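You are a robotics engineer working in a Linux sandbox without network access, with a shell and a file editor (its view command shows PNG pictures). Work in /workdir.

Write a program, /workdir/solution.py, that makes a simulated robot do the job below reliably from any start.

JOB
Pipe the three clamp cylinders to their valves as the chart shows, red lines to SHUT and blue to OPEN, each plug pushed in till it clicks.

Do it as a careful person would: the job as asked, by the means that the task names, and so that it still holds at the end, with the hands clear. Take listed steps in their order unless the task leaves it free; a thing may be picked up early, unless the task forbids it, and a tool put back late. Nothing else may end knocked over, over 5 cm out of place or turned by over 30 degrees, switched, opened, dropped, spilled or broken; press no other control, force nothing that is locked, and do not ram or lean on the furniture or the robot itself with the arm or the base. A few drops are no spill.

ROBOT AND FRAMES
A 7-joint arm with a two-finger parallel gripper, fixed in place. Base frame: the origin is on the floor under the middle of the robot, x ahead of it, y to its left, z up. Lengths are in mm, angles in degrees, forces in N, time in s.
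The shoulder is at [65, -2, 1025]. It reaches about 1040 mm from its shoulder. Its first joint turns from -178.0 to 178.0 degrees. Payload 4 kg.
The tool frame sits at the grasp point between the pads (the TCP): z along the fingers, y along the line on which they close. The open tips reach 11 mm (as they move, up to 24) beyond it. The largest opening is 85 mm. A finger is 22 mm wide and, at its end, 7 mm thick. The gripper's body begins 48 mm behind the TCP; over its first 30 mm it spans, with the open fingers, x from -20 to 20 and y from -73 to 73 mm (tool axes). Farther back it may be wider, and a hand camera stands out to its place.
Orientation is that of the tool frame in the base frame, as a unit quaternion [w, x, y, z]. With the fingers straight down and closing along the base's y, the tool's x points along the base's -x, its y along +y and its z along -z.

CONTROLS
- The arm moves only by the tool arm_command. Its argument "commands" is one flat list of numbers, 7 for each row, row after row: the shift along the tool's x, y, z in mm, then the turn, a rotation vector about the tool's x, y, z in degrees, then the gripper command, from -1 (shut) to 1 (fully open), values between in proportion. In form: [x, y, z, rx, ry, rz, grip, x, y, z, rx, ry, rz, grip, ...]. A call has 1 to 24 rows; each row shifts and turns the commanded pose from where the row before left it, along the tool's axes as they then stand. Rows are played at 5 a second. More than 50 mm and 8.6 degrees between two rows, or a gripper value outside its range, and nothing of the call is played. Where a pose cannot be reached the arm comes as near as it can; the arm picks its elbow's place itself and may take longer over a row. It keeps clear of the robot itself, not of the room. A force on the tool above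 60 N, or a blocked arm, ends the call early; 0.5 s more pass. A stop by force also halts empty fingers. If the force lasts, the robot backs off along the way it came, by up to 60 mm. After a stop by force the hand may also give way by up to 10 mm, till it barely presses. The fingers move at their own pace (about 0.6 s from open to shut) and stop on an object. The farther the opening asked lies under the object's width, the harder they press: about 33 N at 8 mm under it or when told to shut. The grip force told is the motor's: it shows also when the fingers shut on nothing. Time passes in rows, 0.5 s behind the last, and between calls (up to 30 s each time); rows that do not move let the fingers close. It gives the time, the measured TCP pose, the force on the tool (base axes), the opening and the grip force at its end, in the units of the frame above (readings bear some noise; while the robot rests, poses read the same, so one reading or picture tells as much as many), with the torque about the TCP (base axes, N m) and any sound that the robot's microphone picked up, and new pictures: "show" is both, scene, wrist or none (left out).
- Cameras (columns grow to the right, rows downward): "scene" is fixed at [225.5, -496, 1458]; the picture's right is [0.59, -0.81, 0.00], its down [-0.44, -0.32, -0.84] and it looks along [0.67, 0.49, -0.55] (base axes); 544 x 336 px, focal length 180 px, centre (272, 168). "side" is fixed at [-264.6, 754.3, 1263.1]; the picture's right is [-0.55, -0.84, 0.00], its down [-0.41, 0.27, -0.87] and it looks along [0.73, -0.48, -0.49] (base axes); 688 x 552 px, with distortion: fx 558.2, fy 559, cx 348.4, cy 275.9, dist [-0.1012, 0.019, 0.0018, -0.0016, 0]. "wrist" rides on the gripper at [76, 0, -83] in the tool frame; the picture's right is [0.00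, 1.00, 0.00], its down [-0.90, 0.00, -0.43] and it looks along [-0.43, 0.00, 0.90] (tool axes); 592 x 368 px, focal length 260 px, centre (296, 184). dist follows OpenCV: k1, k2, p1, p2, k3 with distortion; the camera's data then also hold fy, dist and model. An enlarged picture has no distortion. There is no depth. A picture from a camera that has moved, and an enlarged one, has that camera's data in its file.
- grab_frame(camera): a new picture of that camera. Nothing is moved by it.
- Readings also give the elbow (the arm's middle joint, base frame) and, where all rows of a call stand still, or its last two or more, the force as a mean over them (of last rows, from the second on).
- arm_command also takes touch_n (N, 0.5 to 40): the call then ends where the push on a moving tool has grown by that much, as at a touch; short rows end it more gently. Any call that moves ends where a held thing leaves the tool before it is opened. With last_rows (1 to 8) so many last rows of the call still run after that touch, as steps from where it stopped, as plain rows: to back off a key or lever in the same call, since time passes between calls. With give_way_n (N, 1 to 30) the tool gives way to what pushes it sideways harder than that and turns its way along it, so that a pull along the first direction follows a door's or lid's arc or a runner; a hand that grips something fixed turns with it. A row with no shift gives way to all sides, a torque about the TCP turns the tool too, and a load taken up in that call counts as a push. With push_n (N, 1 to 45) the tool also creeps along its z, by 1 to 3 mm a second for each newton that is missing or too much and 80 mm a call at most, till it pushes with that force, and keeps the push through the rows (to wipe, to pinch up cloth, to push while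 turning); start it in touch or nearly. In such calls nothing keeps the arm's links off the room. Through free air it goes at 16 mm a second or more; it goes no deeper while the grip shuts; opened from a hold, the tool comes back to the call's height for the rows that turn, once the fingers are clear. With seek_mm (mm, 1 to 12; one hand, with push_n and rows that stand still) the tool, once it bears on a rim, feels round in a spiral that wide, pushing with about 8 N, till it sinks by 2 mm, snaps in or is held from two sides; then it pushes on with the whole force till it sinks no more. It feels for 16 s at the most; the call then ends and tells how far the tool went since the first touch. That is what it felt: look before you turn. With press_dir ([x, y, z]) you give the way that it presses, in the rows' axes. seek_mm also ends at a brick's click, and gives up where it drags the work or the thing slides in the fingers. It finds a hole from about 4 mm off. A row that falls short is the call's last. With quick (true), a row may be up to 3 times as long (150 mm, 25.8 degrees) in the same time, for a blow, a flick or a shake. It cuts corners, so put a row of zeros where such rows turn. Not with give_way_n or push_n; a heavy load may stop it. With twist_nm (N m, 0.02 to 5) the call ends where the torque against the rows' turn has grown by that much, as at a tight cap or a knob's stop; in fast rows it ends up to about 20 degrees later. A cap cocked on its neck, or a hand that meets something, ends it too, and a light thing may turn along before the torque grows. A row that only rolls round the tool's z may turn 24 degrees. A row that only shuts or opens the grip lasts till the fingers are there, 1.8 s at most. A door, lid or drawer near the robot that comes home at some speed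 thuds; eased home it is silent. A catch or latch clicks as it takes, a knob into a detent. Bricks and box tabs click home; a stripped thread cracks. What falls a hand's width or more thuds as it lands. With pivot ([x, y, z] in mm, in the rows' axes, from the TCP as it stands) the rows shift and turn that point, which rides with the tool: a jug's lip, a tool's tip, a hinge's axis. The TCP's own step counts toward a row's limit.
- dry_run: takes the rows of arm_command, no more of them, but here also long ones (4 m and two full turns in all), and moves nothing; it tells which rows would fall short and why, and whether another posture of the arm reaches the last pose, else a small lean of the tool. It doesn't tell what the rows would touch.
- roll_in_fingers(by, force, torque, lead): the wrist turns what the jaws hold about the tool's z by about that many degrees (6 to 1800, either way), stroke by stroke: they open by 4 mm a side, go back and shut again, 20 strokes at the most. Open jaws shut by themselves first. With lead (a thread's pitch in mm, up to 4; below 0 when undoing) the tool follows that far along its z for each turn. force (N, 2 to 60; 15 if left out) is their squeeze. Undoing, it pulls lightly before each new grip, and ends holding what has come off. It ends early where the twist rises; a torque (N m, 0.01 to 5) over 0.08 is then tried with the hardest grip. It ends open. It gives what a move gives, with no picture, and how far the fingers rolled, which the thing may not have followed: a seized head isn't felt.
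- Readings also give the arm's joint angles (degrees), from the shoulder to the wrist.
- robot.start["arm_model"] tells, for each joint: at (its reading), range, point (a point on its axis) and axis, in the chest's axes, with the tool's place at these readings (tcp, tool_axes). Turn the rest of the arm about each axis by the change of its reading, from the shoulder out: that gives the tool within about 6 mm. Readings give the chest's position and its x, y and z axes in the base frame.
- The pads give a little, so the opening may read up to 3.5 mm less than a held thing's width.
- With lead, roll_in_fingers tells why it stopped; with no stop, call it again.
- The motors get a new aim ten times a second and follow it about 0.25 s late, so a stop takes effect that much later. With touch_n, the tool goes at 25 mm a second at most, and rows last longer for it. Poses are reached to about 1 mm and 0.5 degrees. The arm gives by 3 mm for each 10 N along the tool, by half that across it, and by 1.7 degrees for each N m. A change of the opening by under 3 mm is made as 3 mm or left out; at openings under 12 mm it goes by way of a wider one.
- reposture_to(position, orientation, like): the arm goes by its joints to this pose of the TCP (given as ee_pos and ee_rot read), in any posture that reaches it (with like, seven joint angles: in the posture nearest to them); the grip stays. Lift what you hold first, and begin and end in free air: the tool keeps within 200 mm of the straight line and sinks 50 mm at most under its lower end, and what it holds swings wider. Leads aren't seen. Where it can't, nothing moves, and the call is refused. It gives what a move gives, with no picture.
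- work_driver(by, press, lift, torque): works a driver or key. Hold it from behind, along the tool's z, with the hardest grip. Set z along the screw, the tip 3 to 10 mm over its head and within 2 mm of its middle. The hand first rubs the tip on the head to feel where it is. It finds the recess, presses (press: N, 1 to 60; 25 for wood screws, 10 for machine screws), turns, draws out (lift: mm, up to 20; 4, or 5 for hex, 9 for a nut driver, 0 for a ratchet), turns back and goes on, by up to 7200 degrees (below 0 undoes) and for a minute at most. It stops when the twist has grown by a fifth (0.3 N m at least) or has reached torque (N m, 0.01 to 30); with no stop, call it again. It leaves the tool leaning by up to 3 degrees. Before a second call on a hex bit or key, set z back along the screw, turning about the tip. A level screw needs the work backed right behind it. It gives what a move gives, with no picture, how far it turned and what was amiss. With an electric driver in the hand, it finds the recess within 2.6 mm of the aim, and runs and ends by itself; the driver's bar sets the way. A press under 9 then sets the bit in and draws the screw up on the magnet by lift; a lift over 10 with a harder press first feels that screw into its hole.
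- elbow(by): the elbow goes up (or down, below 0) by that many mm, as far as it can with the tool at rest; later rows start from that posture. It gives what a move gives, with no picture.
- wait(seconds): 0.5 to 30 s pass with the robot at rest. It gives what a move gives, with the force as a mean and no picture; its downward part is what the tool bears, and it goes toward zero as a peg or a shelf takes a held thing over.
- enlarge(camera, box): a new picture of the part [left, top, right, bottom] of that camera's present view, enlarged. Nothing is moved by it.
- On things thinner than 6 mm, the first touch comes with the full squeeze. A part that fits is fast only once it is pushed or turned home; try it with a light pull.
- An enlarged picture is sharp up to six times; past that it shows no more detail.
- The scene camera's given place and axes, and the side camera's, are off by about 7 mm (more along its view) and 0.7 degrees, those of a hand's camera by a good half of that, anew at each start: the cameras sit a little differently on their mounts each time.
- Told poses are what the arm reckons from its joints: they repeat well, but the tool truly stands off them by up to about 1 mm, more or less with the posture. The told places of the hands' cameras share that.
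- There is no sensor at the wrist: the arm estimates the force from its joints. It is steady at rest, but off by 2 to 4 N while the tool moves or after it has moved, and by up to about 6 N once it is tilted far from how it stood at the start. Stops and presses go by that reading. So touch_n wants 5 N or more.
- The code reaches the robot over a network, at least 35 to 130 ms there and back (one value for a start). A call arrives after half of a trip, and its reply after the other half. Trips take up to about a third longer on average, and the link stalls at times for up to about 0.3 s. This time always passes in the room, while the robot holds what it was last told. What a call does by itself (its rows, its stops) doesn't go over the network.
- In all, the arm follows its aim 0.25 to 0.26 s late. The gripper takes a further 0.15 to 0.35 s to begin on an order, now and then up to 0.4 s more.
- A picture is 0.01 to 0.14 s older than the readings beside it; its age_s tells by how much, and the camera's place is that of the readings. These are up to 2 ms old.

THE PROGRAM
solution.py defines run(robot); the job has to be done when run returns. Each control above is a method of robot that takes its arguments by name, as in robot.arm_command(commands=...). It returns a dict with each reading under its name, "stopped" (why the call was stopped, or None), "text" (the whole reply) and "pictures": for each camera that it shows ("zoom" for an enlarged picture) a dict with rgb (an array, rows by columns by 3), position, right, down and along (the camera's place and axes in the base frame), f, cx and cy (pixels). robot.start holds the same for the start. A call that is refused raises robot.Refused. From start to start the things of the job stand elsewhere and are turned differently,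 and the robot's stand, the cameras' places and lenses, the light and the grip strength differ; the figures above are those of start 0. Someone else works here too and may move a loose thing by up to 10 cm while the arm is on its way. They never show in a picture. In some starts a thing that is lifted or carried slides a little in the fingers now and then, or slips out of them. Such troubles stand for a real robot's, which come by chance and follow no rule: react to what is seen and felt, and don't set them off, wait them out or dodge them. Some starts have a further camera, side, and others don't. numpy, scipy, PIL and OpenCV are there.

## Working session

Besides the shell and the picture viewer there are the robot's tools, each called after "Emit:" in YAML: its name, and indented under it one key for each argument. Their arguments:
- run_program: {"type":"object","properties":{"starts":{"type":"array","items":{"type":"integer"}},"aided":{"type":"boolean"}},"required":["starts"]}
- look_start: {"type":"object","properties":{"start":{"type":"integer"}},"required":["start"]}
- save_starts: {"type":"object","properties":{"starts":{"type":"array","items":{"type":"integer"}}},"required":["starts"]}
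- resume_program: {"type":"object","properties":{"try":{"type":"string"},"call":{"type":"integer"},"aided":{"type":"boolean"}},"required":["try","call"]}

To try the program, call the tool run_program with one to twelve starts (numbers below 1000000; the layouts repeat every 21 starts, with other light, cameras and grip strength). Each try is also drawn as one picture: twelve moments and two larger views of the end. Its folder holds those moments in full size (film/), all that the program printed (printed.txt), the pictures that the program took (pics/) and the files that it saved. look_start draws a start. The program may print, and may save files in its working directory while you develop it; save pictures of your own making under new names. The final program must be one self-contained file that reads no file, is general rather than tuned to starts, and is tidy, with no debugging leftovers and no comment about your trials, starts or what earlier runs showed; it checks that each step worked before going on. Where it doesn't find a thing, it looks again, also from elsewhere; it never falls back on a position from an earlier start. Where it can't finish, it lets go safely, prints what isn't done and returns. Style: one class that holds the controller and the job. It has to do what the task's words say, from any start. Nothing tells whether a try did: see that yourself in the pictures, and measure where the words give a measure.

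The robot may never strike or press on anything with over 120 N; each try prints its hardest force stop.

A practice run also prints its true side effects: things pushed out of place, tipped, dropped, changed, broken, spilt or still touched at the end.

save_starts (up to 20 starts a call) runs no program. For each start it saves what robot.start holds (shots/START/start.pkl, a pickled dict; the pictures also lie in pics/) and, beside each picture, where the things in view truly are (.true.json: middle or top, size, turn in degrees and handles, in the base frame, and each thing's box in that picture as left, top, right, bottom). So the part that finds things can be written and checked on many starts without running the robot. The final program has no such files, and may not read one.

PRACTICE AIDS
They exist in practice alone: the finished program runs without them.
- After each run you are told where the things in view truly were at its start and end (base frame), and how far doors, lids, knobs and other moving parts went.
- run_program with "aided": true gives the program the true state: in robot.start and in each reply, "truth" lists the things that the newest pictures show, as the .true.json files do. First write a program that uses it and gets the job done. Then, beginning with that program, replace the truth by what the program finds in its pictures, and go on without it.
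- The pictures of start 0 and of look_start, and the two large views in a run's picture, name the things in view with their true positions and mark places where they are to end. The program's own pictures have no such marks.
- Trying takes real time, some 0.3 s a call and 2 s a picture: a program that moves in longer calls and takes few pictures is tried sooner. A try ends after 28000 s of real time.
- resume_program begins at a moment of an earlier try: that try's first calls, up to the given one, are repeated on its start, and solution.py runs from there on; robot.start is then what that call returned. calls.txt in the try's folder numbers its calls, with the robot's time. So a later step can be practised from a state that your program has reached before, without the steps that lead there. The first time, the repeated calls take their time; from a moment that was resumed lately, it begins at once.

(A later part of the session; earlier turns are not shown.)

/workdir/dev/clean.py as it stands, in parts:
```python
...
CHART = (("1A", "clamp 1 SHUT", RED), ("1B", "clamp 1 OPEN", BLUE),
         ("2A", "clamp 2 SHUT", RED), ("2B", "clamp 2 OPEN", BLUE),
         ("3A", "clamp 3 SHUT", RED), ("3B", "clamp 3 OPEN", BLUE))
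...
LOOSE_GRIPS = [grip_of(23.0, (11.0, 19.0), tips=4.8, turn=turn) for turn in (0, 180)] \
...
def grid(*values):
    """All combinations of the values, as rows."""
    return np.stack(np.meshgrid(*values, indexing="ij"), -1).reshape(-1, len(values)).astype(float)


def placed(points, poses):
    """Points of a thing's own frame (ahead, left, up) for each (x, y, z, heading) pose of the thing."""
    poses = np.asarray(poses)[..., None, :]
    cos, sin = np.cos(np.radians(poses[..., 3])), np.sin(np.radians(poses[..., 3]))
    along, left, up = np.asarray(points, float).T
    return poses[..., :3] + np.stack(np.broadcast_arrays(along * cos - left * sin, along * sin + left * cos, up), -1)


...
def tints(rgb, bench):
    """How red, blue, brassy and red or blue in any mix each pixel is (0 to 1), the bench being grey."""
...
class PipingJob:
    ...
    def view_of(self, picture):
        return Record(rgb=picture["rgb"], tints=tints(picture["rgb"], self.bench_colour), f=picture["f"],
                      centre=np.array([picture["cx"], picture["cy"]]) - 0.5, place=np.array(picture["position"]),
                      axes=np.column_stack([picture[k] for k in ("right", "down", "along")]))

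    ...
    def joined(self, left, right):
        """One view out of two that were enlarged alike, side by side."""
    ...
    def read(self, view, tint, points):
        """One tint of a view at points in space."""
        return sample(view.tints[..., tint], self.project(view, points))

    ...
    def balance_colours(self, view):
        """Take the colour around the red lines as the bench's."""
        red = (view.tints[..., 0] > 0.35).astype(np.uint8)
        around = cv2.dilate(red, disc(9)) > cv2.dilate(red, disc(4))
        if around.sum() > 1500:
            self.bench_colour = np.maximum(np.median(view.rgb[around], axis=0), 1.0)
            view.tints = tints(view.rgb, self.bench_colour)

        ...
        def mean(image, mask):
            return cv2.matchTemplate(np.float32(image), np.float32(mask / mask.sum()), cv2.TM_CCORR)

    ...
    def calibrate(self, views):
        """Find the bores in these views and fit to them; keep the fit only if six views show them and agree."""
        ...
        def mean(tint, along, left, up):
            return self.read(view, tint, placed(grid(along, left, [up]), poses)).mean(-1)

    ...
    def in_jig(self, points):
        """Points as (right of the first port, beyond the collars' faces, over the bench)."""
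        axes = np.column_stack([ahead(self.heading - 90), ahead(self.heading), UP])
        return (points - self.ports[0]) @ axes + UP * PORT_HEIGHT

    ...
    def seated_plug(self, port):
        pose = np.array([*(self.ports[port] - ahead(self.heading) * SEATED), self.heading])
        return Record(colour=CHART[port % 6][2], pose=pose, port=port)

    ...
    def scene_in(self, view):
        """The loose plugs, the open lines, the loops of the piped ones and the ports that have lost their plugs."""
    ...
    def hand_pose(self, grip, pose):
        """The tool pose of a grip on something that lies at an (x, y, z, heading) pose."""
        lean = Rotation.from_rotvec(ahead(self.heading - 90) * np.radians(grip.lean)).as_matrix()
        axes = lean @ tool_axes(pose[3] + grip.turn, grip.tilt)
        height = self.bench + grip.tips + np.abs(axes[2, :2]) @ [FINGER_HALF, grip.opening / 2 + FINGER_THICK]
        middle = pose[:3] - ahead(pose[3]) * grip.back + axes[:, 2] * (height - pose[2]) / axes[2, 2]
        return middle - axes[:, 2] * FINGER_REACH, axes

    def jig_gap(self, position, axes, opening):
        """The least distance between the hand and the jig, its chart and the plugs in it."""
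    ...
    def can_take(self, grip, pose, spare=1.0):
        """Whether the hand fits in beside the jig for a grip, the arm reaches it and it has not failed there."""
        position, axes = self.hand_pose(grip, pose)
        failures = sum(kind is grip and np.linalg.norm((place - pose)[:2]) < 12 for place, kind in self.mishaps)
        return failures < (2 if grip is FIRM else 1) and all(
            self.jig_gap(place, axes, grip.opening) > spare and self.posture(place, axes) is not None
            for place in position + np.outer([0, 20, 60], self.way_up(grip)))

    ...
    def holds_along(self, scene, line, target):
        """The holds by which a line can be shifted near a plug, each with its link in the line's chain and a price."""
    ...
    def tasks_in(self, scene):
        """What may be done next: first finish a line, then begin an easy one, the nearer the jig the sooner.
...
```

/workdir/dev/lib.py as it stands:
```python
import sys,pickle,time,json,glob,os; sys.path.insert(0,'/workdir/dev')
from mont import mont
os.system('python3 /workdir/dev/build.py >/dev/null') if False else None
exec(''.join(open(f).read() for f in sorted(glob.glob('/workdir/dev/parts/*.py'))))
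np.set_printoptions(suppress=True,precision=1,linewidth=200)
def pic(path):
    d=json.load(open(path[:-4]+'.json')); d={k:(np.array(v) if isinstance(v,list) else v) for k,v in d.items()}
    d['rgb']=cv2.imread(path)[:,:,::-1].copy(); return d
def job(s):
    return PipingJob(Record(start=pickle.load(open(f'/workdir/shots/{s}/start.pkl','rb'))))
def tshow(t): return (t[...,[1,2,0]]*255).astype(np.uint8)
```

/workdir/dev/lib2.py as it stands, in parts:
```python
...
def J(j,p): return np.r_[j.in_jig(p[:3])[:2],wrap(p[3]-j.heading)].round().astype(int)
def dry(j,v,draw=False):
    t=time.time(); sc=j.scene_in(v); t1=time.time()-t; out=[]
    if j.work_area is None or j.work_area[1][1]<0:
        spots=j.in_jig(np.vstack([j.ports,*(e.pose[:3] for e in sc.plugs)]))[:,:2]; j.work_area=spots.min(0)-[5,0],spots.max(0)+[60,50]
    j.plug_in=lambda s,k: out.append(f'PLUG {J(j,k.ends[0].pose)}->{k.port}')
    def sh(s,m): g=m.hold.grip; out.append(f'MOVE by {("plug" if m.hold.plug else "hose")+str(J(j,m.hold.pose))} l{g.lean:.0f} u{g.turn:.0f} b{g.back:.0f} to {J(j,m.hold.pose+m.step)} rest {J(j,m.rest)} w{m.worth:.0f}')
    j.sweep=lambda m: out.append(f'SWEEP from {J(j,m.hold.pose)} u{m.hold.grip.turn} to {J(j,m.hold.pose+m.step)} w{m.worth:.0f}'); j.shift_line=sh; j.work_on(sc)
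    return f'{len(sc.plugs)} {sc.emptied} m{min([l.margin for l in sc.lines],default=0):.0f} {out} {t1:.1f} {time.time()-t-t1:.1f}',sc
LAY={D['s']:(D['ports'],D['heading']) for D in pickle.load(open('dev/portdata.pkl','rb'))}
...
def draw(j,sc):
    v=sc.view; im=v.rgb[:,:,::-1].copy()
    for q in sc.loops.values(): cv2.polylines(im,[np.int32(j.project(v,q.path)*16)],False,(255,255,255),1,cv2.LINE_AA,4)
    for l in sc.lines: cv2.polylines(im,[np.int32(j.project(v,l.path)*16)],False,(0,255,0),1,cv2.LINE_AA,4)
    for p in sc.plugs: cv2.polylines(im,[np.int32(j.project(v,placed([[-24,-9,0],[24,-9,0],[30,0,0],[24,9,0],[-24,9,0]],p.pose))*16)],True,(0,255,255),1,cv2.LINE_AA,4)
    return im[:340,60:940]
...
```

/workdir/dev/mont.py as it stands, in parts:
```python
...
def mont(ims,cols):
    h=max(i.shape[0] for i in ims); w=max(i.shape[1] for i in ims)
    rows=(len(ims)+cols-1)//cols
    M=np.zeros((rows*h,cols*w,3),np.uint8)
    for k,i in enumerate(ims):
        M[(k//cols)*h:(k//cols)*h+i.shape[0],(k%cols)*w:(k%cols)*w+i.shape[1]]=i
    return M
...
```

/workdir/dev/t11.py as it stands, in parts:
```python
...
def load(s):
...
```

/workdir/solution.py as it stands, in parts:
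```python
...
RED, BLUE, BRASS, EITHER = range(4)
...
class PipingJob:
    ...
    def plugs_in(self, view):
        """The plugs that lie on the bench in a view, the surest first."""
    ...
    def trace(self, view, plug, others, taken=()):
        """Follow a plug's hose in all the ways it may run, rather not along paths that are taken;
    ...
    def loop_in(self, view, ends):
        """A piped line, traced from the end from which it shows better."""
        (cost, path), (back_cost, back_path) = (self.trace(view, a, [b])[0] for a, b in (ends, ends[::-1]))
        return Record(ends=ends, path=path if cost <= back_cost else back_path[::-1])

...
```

View /workdir/dev/v.png

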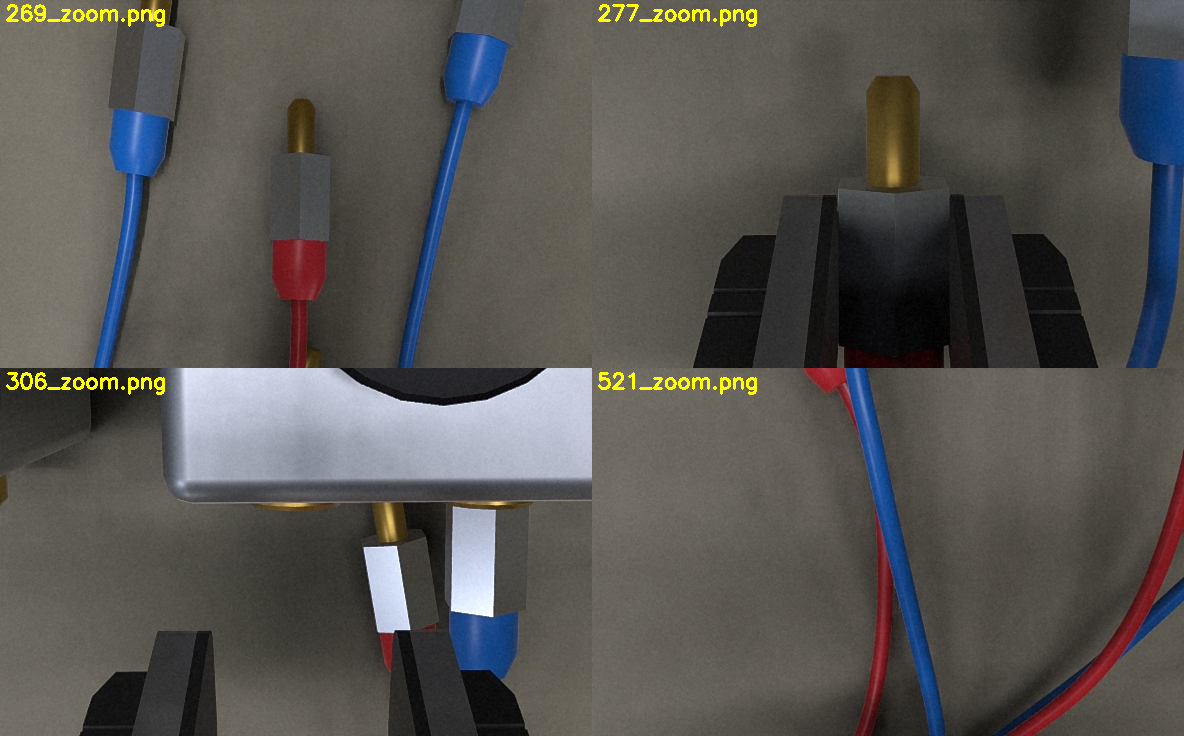

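```bash
cd /workdir && cat >> dev/lib2.py <<'E'
def zoom(d,n,kind='zoom'): return pic(f'runs/{d}/pics/{n:03d}_{kind}.png')
def clean_job(d):
    """job calibrated offline from a clean run's pictures, and its survey picture numbers"""
    s=int(d.split('start')[1]); j=job(s%21)
    ns=sorted(int(os.path.basename(p).split('_')[0]) for p in glob.glob(f'runs/{d}/pics/*_zoom.json'))
    M={n:json.load(open(f'runs/{d}/pics/{n:03d}_zoom.json')) for n in ns}
    pairs=[(a,b) for a,b in zip(ns,ns[1:]) if np.allclose(M[a]['position'],M[b]['position'],atol=1) and M[a]['position'][2]>1150 and abs(M[a]['f']-M[b]['f'])<1 and M[a]['cx']>M[b]['cx']+100 and np.allclose(M[a]['along'],M[b]['along'],atol=.01)]
    f=f'runs/{d}/offline.pkl'
    if not os.path.exists(f):
        for p in sorted(glob.glob(f'runs/{d}/pics/*_wrist.png')): j.balance_colours(j.view_of(pic(p)))
        j.ports,j.heading=LAY[s%21]; j.ports=j.ports.copy(); j.bench=j.ports[:,2].mean()-40
        print('calibrated',j.calibrate([j.view_of(zoom(d,n)) for n in ns if n<pairs[0][0]]),j.bench)
        v=j.joined(*(j.view_of(zoom(d,n)) for n in pairs[0])); sc=j.scene_in(v)
        spots=j.in_jig(np.vstack([j.ports,*(e.pose[:3] for l in sc.lines if l.margin>10 for e in l.ends)]))[:,:2]; j.work_area=spots.min(0)-[5,0],spots.max(0)+[60,50]
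        pickle.dump({k:getattr(j,k) for k in ('mount','bench','ports','heading','bench_colour','plugged','latched','work_area','mishaps','given_up')},open(f,'wb'))
    vars(j).update(pickle.load(open(f,'rb'))); j.labels=[]
    return j,pairs
def survey_view(j,d,pair):
    v=j.joined(*(j.view_of(zoom(d,n)) for n in pair))
    j.plugged={p for p in range(12) if j.read(v,CHART[p%6][2],placed(grid([-19,-16,-13],[-2,0,2],[3]),j.seated_plug(p).pose)).mean()>0.7 and j.read(v,CHART[p%6][2],placed(grid([-6,-2,2],[-2,0,2],[3]),j.seated_plug(p).pose)).mean()<0.4}
    return v
E
cat > dev/t50.py <<'E'
exec(open('dev/lib2.py').read())
d='036_start54'; j,pairs=clean_job(d); ims=[]
for k in (13,15,19,22):
    v=survey_view(j,d,pairs[k]); j.plugged.discard(8); t,sc=dry(j,v); print(k,sorted(j.plugged),t); ims.append(draw(j,sc))
    for q in j.tasks_in(sc)[:2]:
        print('   ',J(j,q.ends[0].pose),q.port,q.hold is not None,round(q.price),round(q.ends[0].score,2))
    q=j.tasks_in(sc)[0]
    print([ (int(j.can_take(g,q.ends[0].pose)),round(j.jig_gap(*j.hand_pose(g,q.ends[0].pose),g.opening))) for g in LOOSE_GRIPS])
    print([(J(j,h.pose),l) for h,l,p in j.holds_along(sc,q,q.ends[0])])
cv2.imwrite('dev/v.png',mont(ims,2))
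E
python3 dev/t50.py
```

```text
calibrated True 741.2489567853077
13 [2, 3, 9] 9 [] m15 ['PLUG [580 -92 -85]->11'] 1.7 0.2
    [415 -23  11] 8 False -1016 1.76
    [580 -92 -85] 11 True 200 1.53
[(0, 0), (0, 0), (0, 0), (0, 0), (0, 0), (0, 0), (0, 0), (0, 0), (0, 0), (0, 0), (0, 0), (0, 0), (0, 0), (0, 0), (0, 0), (0, 0), (0, 0), (0, 0), (0, 0), (0, 0), (0, 0), (0, 0), (0, 0), (0, 0)]
[]
15 [2, 3, 9, 11] 8 [] m42 ['PLUG [  48 -113  107]->5'] 1.7 0.2
    [416 -23   7] 8 False -1015 1.77
    [  48 -113  107] 5 True -955 1.65
[(0, 0), (0, 0), (0, 0), (0, 0), (0, 0), (0, 0), (0, 0), (0, 0), (0, 0), (0, 0), (0, 0), (0, 0), (0, 0), (0, 0), (0, 0), (0, 0), (0, 0), (0, 0), (0, 0), (0, 0), (0, 0), (0, 0), (0, 0), (0, 0)]
[]
19 [0, 1, 2, 3, 5, 7, 9, 11] 4 [] m28 ['PLUG [ 494 -147  -85]->6'] 1.8 0.2
    [416 -23  11] 8 False -1025 1.77
    [ 494 -147  -85] 6 True -927 1.62
[(0, 0), (0, 0), (0, 0), (0, 0), (0, 0), (0, 0), (0, 0), (0, 0), (0, 0), (0, 0), (0, 0), (0, 0), (0, 0), (0, 0), (0, 0), (0, 0), (0, 0), (0, 0), (0, 0), (0, 0), (0, 0), (0, 0), (0, 0), (0, 0)]
[]
22 [0, 1, 2, 3, 4, 5, 6, 7, 9, 10, 11] 1 [] m173 [] 1.7 0.3
    [416 -16  19] 8 False -1023 1.74
[(0, 0), (0, 0), (0, 0), (0, 0), (0, 0), (0, 0), (0, 0), (0, 0), (0, 0), (0, 0), (0, 0), (0, 0), (0, 0), (0, 0), (0, 0), (0, 0), (0, 0), (0, 0), (0, 0), (0, 0), (0, 0), (0, 0), (0, 0), (0, 0)]
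[]
```

```bash
cd /workdir && cat > dev/t51.py <<'E'
import sys
exec(open('dev/lib2.py').read())
d=sys.argv[1]; j,pairs=clean_job(d); ims=[]
for k in eval(sys.argv[2]):
    v=survey_view(j,d,pairs[k]); t,sc=dry(j,v); print(k,sorted(j.plugged),t); ims.append(draw(j,sc))
    print('     ',' '.join(f"{'RB'[l.ends[0].colour]}{J(j,l.ends[0].pose)}{J(j,l.ends[1].pose)}m{l.margin:.0f}".replace(' ',',') for l in sc.lines))
cv2.imwrite('dev/v.png',mont(ims,2))
E
python3 dev/t51.py 036_start54 "range(1,13)" | sed 's/,\+/,/g'; grep -l . runs/*/log.txt | wc -l; grep -h -o "NOCLICK" runs/*/printed.txt | wc -l;  grep -H -o "P[0-9]*! \|P[0-9]* NOCLICK" runs/0[23]*/printed.txt; grep -h -o " P[0-9]*" runs/0[23]*/printed.txt | wc -l
```

```text
1 [] 12 [] m46 ['MOVE by plug[450 -24 -90] l21 u0 b-0 to [ 556 -130 -110] rest [ 558 -131 -110] w6'] 1.6 0.5
      R[,-65,-220,89][,507,-225,-90]m48 R[,501,-145,-93][,-71,-146,101]m46 R[450,-24,-90][-121,-46,97]m48 B[,617,-167,-88][,44,-187,91]m47 B[526,-53,-90][-45,-56,94]m47 B[579,-94,-87][,15,-156,115]m47
2 [] 12 [] m48 ['MOVE by hose[ 80 -54  83] l0 u0 b0 to [-23 -91 103] rest [-104  -52   54] w10'] 1.6 0.9
      R[,501,-145,-91][,-70,-146,101]m54 R[,-65,-220,89][,508,-225,-90]m55 R[,-7,-44,85][,557,-131,-106]m48 B[-36,-62,72][532,-53,-91]m53 B[,616,-167,-90][,44,-187,93]m54 B[,15,-156,115][579,-94,-87]m53
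3 [] 12 [] m48 ['MOVE by plug[531 -54 -93] l14 u0 b-0 to [ 559 -129  -73] rest [ 562 -130  -89] w19'] 1.6 0.9
      R[,501,-146,-93][,-70,-146,101]m54 R[,507,-225,-90][,-65,-219,89]m55 R[,459,-115,-96][-105,-57,65]m48 B[,616,-167,-88][,44,-188,93]m54 B[,16,-156,115][579,-94,-87]m50 B[531,-54,-93][-37,-63,81]m56
4 [] 12 [] m18 ['PLUG [ 560 -127  -90]->9'] 1.6 0.1
      R[,458,-130,-104][-105,-57,67]m48 R[,-70,-146,101][,501,-146,-93]m54 R[,-65,-219,91][,507,-224,-90]m55 B[,616,-167,-88][,44,-187,93]m55 B[,560,-127,-90][,-6,-66,86]m18 B[579,-94,-87][,16,-156,115]m18
5 [9] 11 [] m36 ['MOVE by hose[ 53 -53 101] l0 u180 b0 to [   2 -114  101] rest [ -61 -109   82] w15'] 1.7 0.7
      R[,459,-132,-98][-106,-57,69]m53 R[,501,-146,-93][,-70,-146,101]m49 R[,507,-225,-90][,-65,-220,91]m55 B[,44,-188,93][,616,-168,-88]m54 B[579,-94,-87][,16,-156,115]m36 B[428,-10,0][,-6,-68,102]m36
6 [9] 11 [] m45 ['MOVE by hose[   2 -115   96] l0 u0 b0 to [  15 -171  116] rest [ -50 -182   98] w22'] 1.7 0.3
      R[,460,-131,-96][-106,-58,67]m55 R[,501,-146,-93][,-71,-146,101]m50 R[,-65,-220,89][,507,-224,-90]m56 B[,15,-156,115][579,-94,-87]m52 B[,616,-167,-88][,45,-187,93]m54 B[,-59,-124,99][428,-10,0]m45
7 [9] 11 [] m34 ['MOVE by plug[ -51 -156   81] l0 u0 b-13 to [ -49 -131   81] rest [ -51 -131   78] w31'] 1.6 0.3
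      R[-107,-57,69][,459,-131,-96]m55 R[,507,-224,-90][,-65,-219,89]m56 R[,-55,-191,133][,500,-146,-93]m34 B[,13,-152,114][579,-94,-87]m53 B[,616,-168,-88][,44,-187,93]m55 B[,-51,-156,81][428,-10,0]m46
8 [9] 11 [] m36 ['PLUG [ -27 -125   96]->3'] 1.6 0.1
      R[-106,-58,69][,459,-131,-98]m55 R[,507,-224,-90][,-65,-220,89]m55 R[,500,-146,-91][,-55,-191,131]m44 B[,617,-167,-88][,45,-187,93]m55 B[580,-94,-87][,14,-153,115]m36 B[428,-10,0][,-27,-125,96]m36
9 [3, 9] 10 [] m46 ['PLUG [-107  -58   69]->2'] 1.6 0.1
      R[-107,-58,69][,459,-131,-98]m54 R[,507,-225,-90][,-65,-219,89]m55 R[,500,-146,-91][,-55,-192,131]m46 B[579,-94,-87][,14,-154,115]m51 B[,616,-167,-88][,46,-187,87]m52
10 [2, 3, 9] 9 [] m21 ['MOVE by hose[ 358  -77 -103] l0 u0 b0 to [ 442 -148  -83] rest [ 558 -129  -82] w10'] 1.6 0.6
      R[,-65,-219,89][,507,-225,-90]m43 R[,500,-146,-91][,-56,-192,127]m21 R[,72,-10,0][,463,-126,-119]m21 B[579,-94,-87][,15,-157,117]m51 B[,616,-168,-88][,46,-187,86]m51
11 [2, 3, 9] 9 [] m45 ['MOVE by plug[ 555 -111  -74] l0 u0 b17 to [ 559 -136  -74] rest [ 562 -135  -79] w27'] 1.6 0.1
      R[,507,-224,-90][,-65,-219,89]m55 R[,-56,-191,126][,499,-147,-93]m47 R[,555,-111,-74][,72,-10,0]m45 B[,15,-157,117][579,-94,-85]m53 B[,46,-187,86][,615,-167,-88]m55
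12 [2, 3, 9] 9 [] m44 ['PLUG [ 562 -135  -75]->8'] 1.6 0.1
      R[,-65,-219,89][,507,-224,-90]m55 R[,499,-140,-69][,-56,-191,127]m46 R[,72,-10,0][,562,-135,-75]m44 B[,15,-157,115][579,-93,-85]m54 B[,46,-186,86][,615,-167,-88]m54
66
119
runs/022_start8/printed.txt:P10 NOCLICK
runs/023_start10/printed.txt:P7 NOCLICK
runs/025_start18/printed.txt:P9! 
runs/025_start18/printed.txt:P8! 
runs/025_start18/printed.txt:P0! 
runs/025_start18/printed.txt:P0! 
runs/025_start18/printed.txt:P6! 
runs/025_start18/printed.txt:P6! 
runs/025_start18/printed.txt:P6! 
runs/025_start18/printed.txt:P10! 
runs/025_start18/printed.txt:P10! 
runs/025_start18/printed.txt:P10! 
runs/025_start18/printed.txt:P10! 
runs/025_start18/printed.txt:P10! 
runs/025_start18/printed.txt:P10! 
runs/026_start22/printed.txt:P10 NOCLICK
runs/030_start40/printed.txt:P3! 
runs/030_start40/printed.txt:P3! 
runs/035_start74/printed.txt:P5 NOCLICK
520
```

```bash
cd /workdir && python3 - <<'E'
import glob,re,collections
C=collections.Counter()
for f in sorted(glob.glob('runs/02[2-9]*/log.txt')+glob.glob('runs/03*/log.txt')):
    if '025_start18' in f: continue
    L=open(f).read().split('> plug_in')[1:]
    for b in L:
        b=b.split('> survey')[0]
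        n=len(re.findall(r'#\d+ 12 11 ',b)); C[n]+=1
        if n>1: print(f,b.split('\n')[0],n)
print(C)
E
for r in 026_start22 035_start74; do cat runs/$r/printed.txt; done
```

```text
runs/022_start7/log.txt   task R[ 466 -105  -97]s1.50->6 m33 FIRM@[ 466 -105  -97] (#159) 2
runs/022_start8/log.txt   task R[384 -57  -3]s1.32->10 m21 FIRM@[384 -57  -3] (#926) 6
runs/023_start14/log.txt   task B[  33 -114   67]s1.64->1 m50 FIRM@[  33 -114   67] (#168) 2
runs/023_start14/log.txt   task B[  34 -177   86]s1.65->5 m158 FIRM@[  34 -177   86] (#324) 2
runs/023_start8/log.txt   task B[ 595 -168  -87]s1.25->11 m172 FIRM@[ 595 -168  -87] (#154) 2
runs/025_start19/log.txt   task R[ -76 -172   91]s1.41->0 p205 (#336) 2
runs/025_start8/log.txt   task R[ 431 -213 -104]s1.39->8 p-896 (#171) 2
runs/026_start18/log.txt   task B[  33 -103   83]s1.49->1 p160 (#163) 2
runs/026_start30/log.txt   task R[ -98 -180   93]s1.46->0 p202 (#235) 2
runs/027_start24/log.txt   task B[  90 -233   88]s1.57->5 p-878 (#275) 2
runs/027_start25/log.txt   task R[-164 -104   86]s1.43->0 p203 (#156) 2
runs/027_start28/log.txt   task B[477 -70 -66]s1.58->9 p161 (#198) 6
runs/027_start28/log.txt   task R[ 494 -226  -88]s1.63->8 p-871 (#368) 2
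runs/027_start35/log.txt   task B[ 469 -131  -82]s1.40->9 p80 (#51) 2
runs/027_start35/log.txt   task B[  95 -240   94]s1.47->5 p-896 (#360) 2
runs/030_start40/log.txt   task B[ -24 -110   95]s1.11->3 p-926 (#32) 7
runs/030_start40/log.txt   task B[ -21 -108  103]s1.09->3 p-925 (#78) 7
Counter({1: 381, 0: 125, 2: 13, 6: 2, 7: 2})
? l14/0 l27/0 f P2 f P8 f P9 f P3 l-13 l14/0 f P1 f P7 f <slip> f P0 f P6 f P4 l f P10 NOCLICK out10:4.9 f P5 f P11
p ? SWEEP ? C p ? C p ? C p l! ? C p ? C p ? C p ? SWEEP ? SWEEP ? C p ? C p ? C p ? SWEEP lu <row 4: F> l f P5 NOCLICK out5:6.3
```

```bash
cd /workdir && grep -A48 "plug_in.*(#198)" runs/027_start28/log.txt | cut -c1-170 | sed 's/  */ /g'; grep -A26 "plug_in.*(#32)" runs/030_start40/log.txt | cut -c1-170| sed 's/  */ /g'
```

```text
 > plug_in task B[477 -70 -66]s1.58->9 p161 (#198)
 > take FIRM@[477 -70 -66] (#198)
 #199 13 [427.4 -91.9 91.6] F [-0. 1. 1.] w 23.0 t 378 J 28 -18 45 -23 
 #200 truth [ 461.5 -151.7 7.1] 48.0 90 in tool [-15. 68.5 83.5]
 < close_look FIRM@[477 -70 -66] [475 -70 -66]
 > lower FIRM [475 -70 -66] (#200)
 #201 5 [467.4 -73.2 50. ] F [-1. -0. 1.] w 23.0 t 380 J 27 -20 45 -22 
 #202 2 [467.6 -72.7 45. ] F [0. 1. 2.] w 23.0 t 381 J 27 -20 44 -22 
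 #203 2 [467.4 -73.5 46.3] F [-1. 2. 1.] w 23.0 t 382 J 26 -20 44 -21 
 #204 2 [467.9 -73. 44.5] F [-1. -0. 2.] w 23.0 t 383 J 27 -20 44 -22 
 #205 13 6 [467.2 -72.9 25.9] F [-1. -1. 2.] w 23.0 t 386 J 26 -20 42 -22 row 13: F 
 #206 2 [467.4 -72.7 26.8] F [1. 1. 0.] w 23.0 t 387 J 26 -20 42 -22 
 < lower True
 #207 1 [467.4 -72.7 26.9] F [1. 1. 0.] w 15.8 t 388 J 26 -20 42 -22 
 < take [475 -70 -66]
 > carry 9 B[-72 -79 56]s1.59 (#207)
 #208 17 18.0 [427.8 -55. 58.8] F [-0. 1. 0.] w 14.0 t 399 J -4 -8 43 41 
 < carry True
 < nose_in_hand [26.2 0.3 27.5]
 > enter 9 [26.2 0.3 27.5] (#209)
 #210 2 [427.2 -35.9 60.3] F [1. 0. 0.] w 14.0 t 400 J -4 -7 46 39 
 #211 2 [427. -37. 60.5] F [1. 1. 0.] w 14.0 t 401 J -4 -7 46 39 
 #212 2 [427.8 -35.9 59.4] F [ 0. 1. -0.] w 14.0 t 402 J -4 -8 46 40 
 #213 12 11 [427.9 -31.3 58.4] F [0. 0. 0.] w 14.0 t 404 J -2 -9 47 40 row 7: F 
 #214 2 [427.5 -37.1 59.5] F [-0. 1. 0.] w 14.0 t 405 J -3 -10 46 41 
 #215 2 [427.3 -36. 61.8] F [ 0. -0. 0.] w 14.0 t 406 J -2 -9 46 41 
 #216 12 11 [427.8 -30.4 61.9] F [ 1. -0. 1.] w 14.0 t 408 J -2 -9 48 40 row 8: F 
 #217 2 [427.6 -37.4 61.7] F [ 1. 2. -0.] w 14.0 t 409 J -2 -9 46 41 
 #218 2 [426.7 -36.6 57.7] F [ 0. 0. -1.] w 14.0 t 410 J -2 -9 45 40 
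 #219 12 11 [427.4 -31.3 56.5] F [-0. -1. 0.] w 14.0 t 412 J -2 -9 47 40 row 7: F 
 #220 2 [427. -36.9 57.9] F [1. 1. 1.] w 14.0 t 413 J -2 -9 46 40 
 #221 2 [425.1 -36.4 59.9] F [1. 0. 1.] w 14.0 t 414 J -2 -9 45 40 
 #222 12 11 [425.2 -31.1 58.7] F [ 1. -1. 0.] w 14.0 t 416 J -2 -9 47 40 row 8: F 
 #223 2 [424.9 -36.7 59.6] F [1. 1. 0.] w 14.0 t 417 J -3 -9 46 40 
 #224 2 [429.1 -36.7 59.5] F [1. 1. 1.] w 14.0 t 418 J -3 -9 46 41 
 #225 12 11 [429.4 -31.3 58.7] F [ 1. 0. -1.] w 14.0 t 420 J -2 -8 48 40 row 8: F 
 #226 2 [429.7 -36.9 60.2] F [ 2. 0. -0.] w 14.0 t 421 J -3 -9 46 41 
 #227 2 [427.2 -36.9 62.8] F [1. 1. 0.] w 14.0 t 422 J -3 -9 47 40 
 #228 2 [427.5 -36.4 64.4] F [0. 2. 0.] w 14.0 t 423 J -3 -9 46 40 
 #229 12 11 [427. -22. 63.6] F [-0. -2. 0.] w 14.0 t 426 J -2 -8 48 39 row 11: F 
 < enter True
 > push_home 9 (#229)
 #230 13 24 [427.2 -15.6 64.2] F [ 1. 0. -0.] w 14.0 t 429 J -3 -9 50 39 row 13: F heard: snap
 #231 12 22 [427.4 -15.4 64.3] F [-0. 1. -1.] w 14.0 t 431 J -3 -8 52 39 row 8: F 
 #232 1 [427.2 -14.9 63.9] F [-0. 1. -1.] w 23.0 t 432 J -3 -8 51 39 
 #233 4 [428.3 -27.4 113.2] F [2. 1. 0.] w 22.7 t 434 J -3 -8 56 39 
 > secure 9 (#233)
 < standing_out 9 0.5
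 #235 3 [428.3 -27.7 169.1] F [1. 1. 0.] w 22.7 t 435 J -3 -8 63 37 
 > plug_in task B[ -24 -110 95]s1.11->3 p-926 (#32)
 > take FIRM@[ -24 -110 95] (#32)
 #33 19 [ 32.4 -103.6 89.4] F [-1. 0. -0.] w 23.1 t 748 J -18 -8 37 90 
 #34 truth [ -17.9 -110. 9.4] 73.0 74 in tool [28.2 -2.6 90.4]
 < close_look FIRM@[ -24 -110 95] [ -20 -110 90]
 > lower FIRM [ -20 -110 90] (#34)
 #35 5 [ -11.9 -110.5 49.7] F [-1. -1. -1.] w 23.1 t 750 J -16 -10 28 83 
 #36 2 [ -11.6 -109.7 45.9] F [-1. -1. -0.] w 23.1 t 751 J -16 -10 28 83 
 #37 14 6 [ -11.1 -109. 25.4] F [-1. -0. 0.] w 23.1 t 754 J -16 -9 25 84 row 11: F 
 #38 2 [ -11.3 -108.9 26.4] F [-1. 0. -0.] w 23.5 t 754 J -16 -9 25 84 
 < lower True
 #39 1 [ -11.3 -108.9 26.4] F [-1. -0. -0.] w 16.0 t 756 J -16 -9 25 84 
 < take [ -20 -110 90]
 > carry 3 B[428 -10 0]p9 (#39)
 #40 24 18.0 [108.6 -54.9 59.7] F [ 0. -1. 1.] w 16.0 t 768 J 21 -34 18 22 
 #41 1 18.0 [108.5 -55.1 60. ] F [ 0. -1. 1.] w 16.0 t 769 J 21 -34 18 22 
 < carry True
 #42 truth [108. -49.2 42.4] -19.0 74 in tool [ 1.2 -0.5 18.5]
 < nose_in_hand [24.4 -0.5 27.1]
 > enter 3 [24.4 -0.5 27.1] (#42)
 #43 3 [109.1 -34.1 59.7] F [-1. -1. 0.] w 16.0 t 770 J 22 -33 20 22 
 #44 2 [107.5 -35. 59.4] F [-1. -1. 0.] w 16.0 t 771 J 22 -33 20 22 
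 #45 2 [108.9 -34.1 60.7] F [-1. -1. 0.] w 16.0 t 772 J 22 -33 20 21 
 #46 12 11 [108.8 -28.4 60.8] F [-1. -2. 1.] w 16.0 t 774 J 23 -33 21 20 row 8: F 
 #47 2 [109.1 -35.3 60.5] F [ 1. -1. -0.] w 16.0 t 775 J 22 -33 20 21 
 #48 2 [108.5 -34.9 62.6] F [ 0. -2. -1.] w 16.0 t 776 J 23 -33 20 20 
 #49 12 11 [108.9 -26.2 62.8] F [-1. -3. -0.] w 16.0 t 778 J 22 -32 21 21 row 9: F 
```

```bash
cd /workdir && grep -h -B2 "left the" runs/*/log.txt | cut -c1-150 | sed 's/  */ /g' | grep -v "^--" | tail -60 | grep "left the" | cut -c1-120; grep -c "left the" runs/*/log.txt | grep -v ":0" | wc -l
```

```text
 #1020 24 18.0 [ 467.3 -244.8 65.4] F [2. 4. 0.] w 0.0 t 1732 J 4 21 36 -97 row 2: the held thing left the tool; the com
 #1328 2 [ 461.1 -138.3 44.1] F [ 2. 3. -1.] w 14.1 t 2262 J 43 -41 59 -15 row 1: the held thing left the tool; the comm
 #1570 23 18.0 [ 490.2 -226.6 59.9] F [ 1. 2. -1.] w 0.0 t 2649 J 30 -21 26 -24 row 2: the held thing left the tool; the
 #105 5 9.0 [110. -44.2 48.2] F [-2. -1. 2.] w 0.0 t 188 J -13 14 40 2 row 1: the held thing left the tool; the commande
 #136 16 18.0 [ 94.5 -35.3 57.7] F [ 1. -1. 0.] w 0.0 t 236 J -9 5 17 12 row 2: the held thing left the tool; the comman
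 #204 21 18.0 [ 443. -136.7 76.7] F [ 1. -1. 0.] w 0.0 t 392 J -10 31 38 -78 row 3: the held thing left the tool; the co
 #40 24 18.0 [ 40.3 -56. 50.5] F [1. 1. 0.] w 0.0 t 68 J -24 5 48 81 row 1: the held thing left the tool; the commanded 
 #235 24 18.0 [-141.3 -190.1 70.1] F [ 1. 0. -0.] w 0.0 t 449 J -23 2 34 73 row 2: the held thing left the tool; the com
 #131 1 [452.5 -65.7 39.1] F [ 1. -0. 0.] w 0.0 t 242 J 12 -11 67 -52 row 1: the held thing left the tool; the commanded
 #89 24 18.0 [-110.5 -105. 57.6] F [-0. 2. 1.] w 0.0 t 157 J -38 23 37 52 row 2: the held thing left the tool; the comma
 #272 24 18.0 [ 452.7 -154.3 52.9] F [0. 3. 1.] w 0.0 t 495 J 26 -14 30 -35 row 2: the held thing left the tool; the com
 #387 23 18.0 [ 61.4 -185.5 68.1] F [ 1. -0. 1.] w 0.0 t 750 J -16 -12 30 102 row 2: the held thing left the tool; the c
 #272 23 18.0 [ 608.2 -187. 87.1] F [1. 1. 0.] w 0.0 t 520 J 33 -25 44 -16 row 3: the held thing left the tool; the comm
 #282 24 18.0 [ 442.1 -192.5 55.3] F [ 1. -1. 1.] w 0.0 t 535 J 40 -25 41 -44 row 2: the held thing left the tool; the c
 #89 24 18.0 [-78.6 -29.2 90.6] F [ 2. 1. -1.] w 0.0 t 167 J -19 0 44 70 row 4: the held thing left the tool; the comman
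 #102 24 18.0 [ -64. -257.7 58.4] F [-0. 1. -0.] w 0.0 t 192 J -58 46 34 43 row 2: the held thing left the tool; the com
 #181 24 18.0 [ -25.9 -252.1 63.2] F [0. 0. 0.] w 0.0 t 361 J -38 22 15 45 row 2: the held thing left the tool; the comm
 #82 24 18.0 [ -39.3 -185.8 56.8] F [-1. -0. 1.] w 0.0 t 157 J -12 -13 35 98 row 2: the held thing left the tool; the co
 #330 5 9.0 [ 451.1 -193.4 45.8] F [-1. 2. 1.] w 0.0 t 632 J 2 -2 51 122 row 4: the held thing left the tool; the comman
 #379 24 18.0 [ 440.4 -225.1 53.4] F [-1. 2. 0.] w 0.0 t 710 J 31 -13 41 -67 row 2: the held thing left the tool; the co
21
```

```bash
cd /workdir && nproc && cp -r dev/parts dev/parts_036 && cp solution.py dev/final_036.py && cat > dev/t52.py <<'E'
# cache ends and trace costs of every survey of the clean runs
import sys
from multiprocessing import Pool
exec(open('dev/lib2.py').read())
cv2.setNumThreads(1)
def one(d):
    j,pairs=clean_job(d); out=[]
    for k,p in enumerate(pairs):
        v=survey_view(j,d,p); plugs=j.plugs_in(v); seated={q:j.seated_plug(q) for q in sorted(j.plugged)}
        loops={q:j.loop_in(v,(seated[q],seated[q+6])) for q in range(6) if {q,q+6}<=j.plugged}
        for c in (RED,BLUE):
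            lp=[l.path for q,l in loops.items() if CHART[q][2]==c]; halves=[s for q,s in seated.items() if s.colour==c and q%6 not in loops]
            if len(lp)<3:
                ends=halves+[q for q in plugs if q.colour==c][:7-2*len(lp)-len(halves)]; n=len(ends); C=np.zeros((n,n))
                for i,e in enumerate(ends):
                    rest=[m for m in range(n) if m!=i]
                    for m,t in zip((*rest,i),j.trace(v,e,[ends[m] for m in rest],lp)): C[i,m]=t[0]
                out.append(dict(d=d,k=k,colour=c,loops=len(lp),ends=[dict(vars(e),jig=J(j,e.pose)) for e in ends],C=C))
    return out
D=[os.path.basename(p) for p in sorted(glob.glob('runs/028_*')+glob.glob('runs/036_*'))]
with Pool(os.cpu_count()) as p: R=p.map(one,D,1)
pickle.dump(R,open('dev/costs.pkl','wb'))
E
OMP_NUM_THREADS=1 OPENBLAS_NUM_THREADS=1 timeout 3000 python3 dev/t52.py 2>&1 | tail -30
```

```text
2
calibrated True 739.8882743552989
calibrated True 741.5762140485666
calibrated True 740.578399242078
calibrated True 740.2327592268354
calibrated True 741.4057384127691
calibrated True 741.4461701513677
calibrated True 742.9768317600368
calibrated True 740.7805038329434
calibrated True 741.1791079723739
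calibrated True 741.7759408750339
calibrated True 740.6538164970228
calibrated True 741.3134411179698
calibrated True 742.1956629888818
calibrated True 743.4618647948959
calibrated True 742.2422813810454
calibrated True 742.8374058447386
calibrated True 740.3095171165447
calibrated True 740.8470708321528
calibrated True 740.0945263862519
calibrated True 742.5839270290343
calibrated True 741.7040951383073
calibrated True 739.7852447426507
calibrated True 739.8399164698658
```

```bash
cd /workdir && cat > dev/t53.py <<'E'
import pickle,numpy as np,sys
R=pickle.load(open('dev/costs.pkl','rb'))
wrap=lambda a:(a+180)%360-180
def label_of(labels,e):
    c=[(np.linalg.norm((k['pose']-e['pose'])[:3]),i,l) for i,(k,l) in enumerate(labels) if np.linalg.norm((k['pose']-e['pose'])[:3])<15 and abs(wrap(k['pose'][3]-e['pose'][3]))<25]
    return min(c)[2] if c else None
def solve(S,mem,new,usemem=True):
    ends,C=S['ends'],S['C']; labels=[label_of(mem,e) if usemem else None for e in ends]
    single=25. if S['loops']<2 else 90.
    complete=len(ends)==6-2*S['loops'] and all(e.get('score',2)>1.2 for e in ends)
    if new and complete: single=90.
    def price(a,b):
        c=min(C[a,b],C[b,a]); m=0 if None in (labels[a],labels[b]) else -8 if labels[a] is labels[b] else 8
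        if new:
            if m<0: c=min(c,25+0.1*c)
            elif complete: c=min(c,35+0.1*c)
        return c+m
    def P(rest):
        if not rest: yield 0.,(); return
        f,o=rest[0],rest[1:]
        for c,p in P(o): yield c+single,(*p,(f,f))
        for x in o:
            if ends[f]['port'] is None or ends[x]['port'] is None:
                for c,p in P([k for k in o if k!=x]): yield c+price(f,x),(*p,(f,x))
    r=sorted(P(list(range(len(ends))))); out={}; nm=[]
    for a,b in r[0][1]:
        m=0 if a==b else next(c for c,p in r if (a,b) not in p)-r[0][0]
        out[a,b]=m; l=object()
        nm+=[(ends[a],l if m>10 else labels[a]),(ends[b],l if m>10 else labels[b])]
    return out,nm,complete
if __name__=='__main__':
  n=0; costs=[]; cnt=np.zeros(4,int)
  for run in R:
    mem={(c,v):[] for c in (0,1) for v in (0,1)}
    for S in run:
        c=S['colour']; o,mem[c,0],_=solve(S,mem[c,0],0); w,mem[c,1],comp=solve(S,mem[c,1],1); n+=1
        so,sw=({p for p,m in x.items() if m>10} for x in (o,w))
        costs+=[min(S['C'][a,b],S['C'][b,a]) for a,b in sw]; cnt+=[len(so),len(sw),comp,1]
        if so!=sw:
            f=lambda x:' '.join(f"{a}{b}:{m:.0f}/{min(S['C'][a,b],S['C'][b,a]):.0f}" for (a,b),m in sorted(x.items()))
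            print(S['d'],S['k'],'RB'[c],int(comp),' '.join(f"({e['jig'][0]},{e['jig'][1]})"+(f"{e['score']:.1f}" if 'score' in e else '') for e in S['ends']),'\n    old',f(o),'| new',f(w))
  print(cnt,np.percentile(costs,[50,90,97,99,100]))
E
python3 dev/t53.py > dev/o.txt; grep -v -A1 "start53" dev/o.txt | awk '/start53/{s=1;next} s{s=0;next} {print}' | cut -c1-170 | head -60; grep -A1 start53 dev/o.txt | grep -v "^--" | awk 'int((NR-1)/2)%6==0' | cut -c1-170
```

```text
028_start49 0 B 1 (36,-10) (528,-10) (84,-111)1.5 (32,-187)1.3 (643,-18)1.3 (603,-183)1.3 
    old 00:0/46 11:0/107 24:21/8 35:41/9 | new 04:10/116 12:10/29 35:19/9
028_start49 1 B 1 (36,-10) (528,-10) (84,-111)1.5 (32,-187)1.4 (642,-19)1.3 (603,-184)1.3 
    old 00:0/42 11:0/112 24:29/8 35:48/10 | new 04:49/150 12:49/29 35:75/10
028_start49 2 B 1 (36,-10) (528,-10) (84,-111)1.4 (643,-18)1.3 (32,-187)1.3 (603,-183)1.3 
    old 00:0/41 11:0/110 23:29/8 45:49/9 | new 03:52/115 12:52/29 45:79/9
[1869 1939  856  941] [  6.05376878  22.37578574  43.72255042  96.67442801 150.        ]
036_start53 6 B 1 (328,-10) (147,-108)1.5 (15,-193)1.3 (521,-165)1.3 (587,-171)1.3 (-51,-185)1.3 
    old 00:0/24 11:0/28 24:2/25 35:15/25 | new 01:11/54 24:11/25 35:16/25
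036_start53 12 B 1 (328,-10) (147,-108)1.5 (15,-195)1.3 (484,-164)1.3 (586,-171)1.3 (-78,-88)1.2 
    old 00:0/29 11:0/31 24:3/36 35:1/32 | new 01:29/58 24:43/36 35:29/32
036_start53 18 B 1 (328,-10) (147,-108)1.5 (472,-162)1.3 (-87,-114)1.3 (-35,-205)1.3 (537,-176)1.3 
    old 04:6/27 11:0/33 23:11/31 55:0/34 | new 01:34/58 23:34/31 45:40/34
036_start53 24 B 1 (328,-10) (452,-159)1.4 (229,-102)1.3 (-35,-205)1.3 (537,-176)1.3 (-101,-73)1.3 
    old 03:1/44 15:1/37 22:0/43 44:0/42 | new 02:10/106 15:10/37 34:32/55
036_start53 30 B 1 (328,-10) (421,-159)1.4 (-113,-24)1.3 (229,-102)1.3 (-31,-231)1.3 (536,-177)1.3 
    old 04:20/30 12:24/34 33:0/44 55:0/42 | new 03:37/122 12:47/34 45:37/42
036_start53 36 B 1 (328,-10) (413,-159)1.5 (-98,-12)1.4 (229,-102)1.3 (-31,-231)1.3 (536,-176)1.3 
    old 04:13/39 12:25/33 33:0/43 55:0/42 | new 03:45/118 12:48/33 45:45/43
036_start53 42 B 1 (328,-10) (406,-159)1.4 (-109,-7)1.4 (229,-103)1.4 (537,-177)1.3 (-31,-232)1.3 
    old 05:13/28 12:20/30 33:0/40 44:0/36 | new 03:36/119 12:57/30 45:36/33
```

```bash
cd /workdir && cat > dev/t54.py <<'E'
exec(open('dev/lib2.py').read())
ims=[]
for d in [os.path.basename(p) for p in sorted(glob.glob('runs/028_*')+glob.glob('runs/036_*'))]:
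    j,pairs=clean_job(d); out=[]
    for k in (0,len(pairs)-3):
      v=survey_view(j,d,pairs[k])
      for c in (0,1):
        t=cv2.GaussianBlur(v.tints[...,c],(0,0),0.8)
        r=t[(t>0.25)&((t>=cv2.dilate(t,np.ones((5,1),np.uint8))))]
        out.append(f'{len(r)} {np.percentile(r,[10,30,50]).round(2).tolist()}')
    print(d[9:],*out)
    if d=='036_start53':
        v=survey_view(j,d,pairs[18]); ims=[v.rgb[:340,60:940,::-1],tshow(v.tints)[:340,60:940]]
cv2.imwrite('dev/v.png',np.vstack(ims))
E
python3 dev/t54.py
```

```text
40 1710 [0.88, 0.93, 0.95] 1681 [0.75, 0.86, 0.92] 1031 [0.68, 0.87, 0.93] 998 [0.4, 0.68, 0.78]
41 1746 [0.88, 0.94, 0.96] 1737 [0.73, 0.82, 0.89] 1287 [0.79, 0.92, 0.96] 1002 [0.72, 0.83, 0.9]
42 1827 [0.84, 0.96, 0.98] 1815 [0.69, 0.8, 0.87] 1427 [0.82, 0.93, 0.97] 1192 [0.64, 0.7, 0.78]
43 1695 [0.9, 0.97, 0.98] 1724 [0.69, 0.79, 0.87] 1193 [0.9, 0.96, 0.98] 1148 [0.65, 0.74, 0.81]
44 1711 [0.94, 0.96, 0.98] 1752 [0.81, 0.88, 0.91] 1175 [0.84, 0.94, 0.97] 1087 [0.66, 0.87, 0.91]
45 1762 [0.8, 0.89, 0.93] 1792 [0.7, 0.78, 0.84] 1331 [0.73, 0.85, 0.92] 1183 [0.63, 0.72, 0.79]
46 1737 [0.76, 0.89, 0.95] 1698 [0.66, 0.78, 0.87] 1161 [0.74, 0.86, 0.92] 1060 [0.63, 0.74, 0.8]
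47 1774 [0.78, 0.87, 0.92] 1715 [0.63, 0.72, 0.8] 1300 [0.64, 0.8, 0.9] 1125 [0.57, 0.65, 0.74]
48 1777 [0.93, 0.96, 0.98] 1731 [0.77, 0.87, 0.91] 1132 [0.84, 0.95, 0.97] 1183 [0.65, 0.79, 0.87]
49 1695 [0.86, 0.91, 0.93] 1731 [0.71, 0.8, 0.88] 1011 [0.74, 0.88, 0.94] 1198 [0.64, 0.74, 0.84]
50 1797 [0.92, 0.97, 0.98] 1804 [0.85, 0.91, 0.94] 1353 [0.87, 0.95, 0.98] 1115 [0.79, 0.88, 0.93]
51 1761 [0.87, 0.95, 0.97] 1748 [0.7, 0.81, 0.88] 1173 [0.81, 0.87, 0.92] 1191 [0.58, 0.71, 0.8]
52 1754 [0.92, 0.97, 0.98] 1768 [0.86, 0.93, 0.96] 1166 [0.8, 0.94, 0.97] 1224 [0.83, 0.91, 0.95]
53 1824 [0.85, 0.92, 0.94] 1677 [0.58, 0.65, 0.72] 1178 [0.73, 0.85, 0.93] 1207 [0.59, 0.66, 0.73]
54 1819 [0.95, 0.98, 0.98] 1795 [0.87, 0.92, 0.94] 1082 [0.7, 0.92, 0.96] 984 [0.57, 0.78, 0.84]
55 1744 [0.94, 0.96, 0.98] 1754 [0.79, 0.89, 0.92] 1285 [0.89, 0.95, 0.97] 1222 [0.73, 0.82, 0.88]
56 1711 [0.92, 0.95, 0.97] 1665 [0.81, 0.88, 0.92] 1288 [0.85, 0.94, 0.97] 1105 [0.67, 0.83, 0.89]
57 1786 [0.91, 0.94, 0.95] 1759 [0.7, 0.78, 0.84] 1321 [0.86, 0.93, 0.95] 1156 [0.68, 0.75, 0.81]
58 1835 [0.87, 0.93, 0.96] 1749 [0.66, 0.74, 0.82] 1229 [0.74, 0.89, 0.93] 1144 [0.57, 0.71, 0.8]
59 1692 [0.93, 0.97, 0.98] 1766 [0.91, 0.94, 0.96] 1209 [0.87, 0.95, 0.97] 1249 [0.8, 0.92, 0.95]
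60 1753 [0.81, 0.88, 0.91] 1754 [0.62, 0.7, 0.76] 1261 [0.71, 0.85, 0.91] 1038 [0.63, 0.71, 0.76]
62 1724 [0.92, 0.95, 0.97] 1737 [0.74, 0.84, 0.89] 1251 [0.81, 0.93, 0.96] 1045 [0.68, 0.81, 0.87]
63 1735 [0.93, 0.97, 0.98] 1779 [0.86, 0.92, 0.95] 1339 [0.86, 0.94, 0.97] 1110 [0.84, 0.91, 0.95]
82 1703 [0.88, 0.95, 0.98] 1701 [0.93, 0.97, 0.98] 1224 [0.86, 0.92, 0.94] 1234 [0.85, 0.93, 0.96]
```

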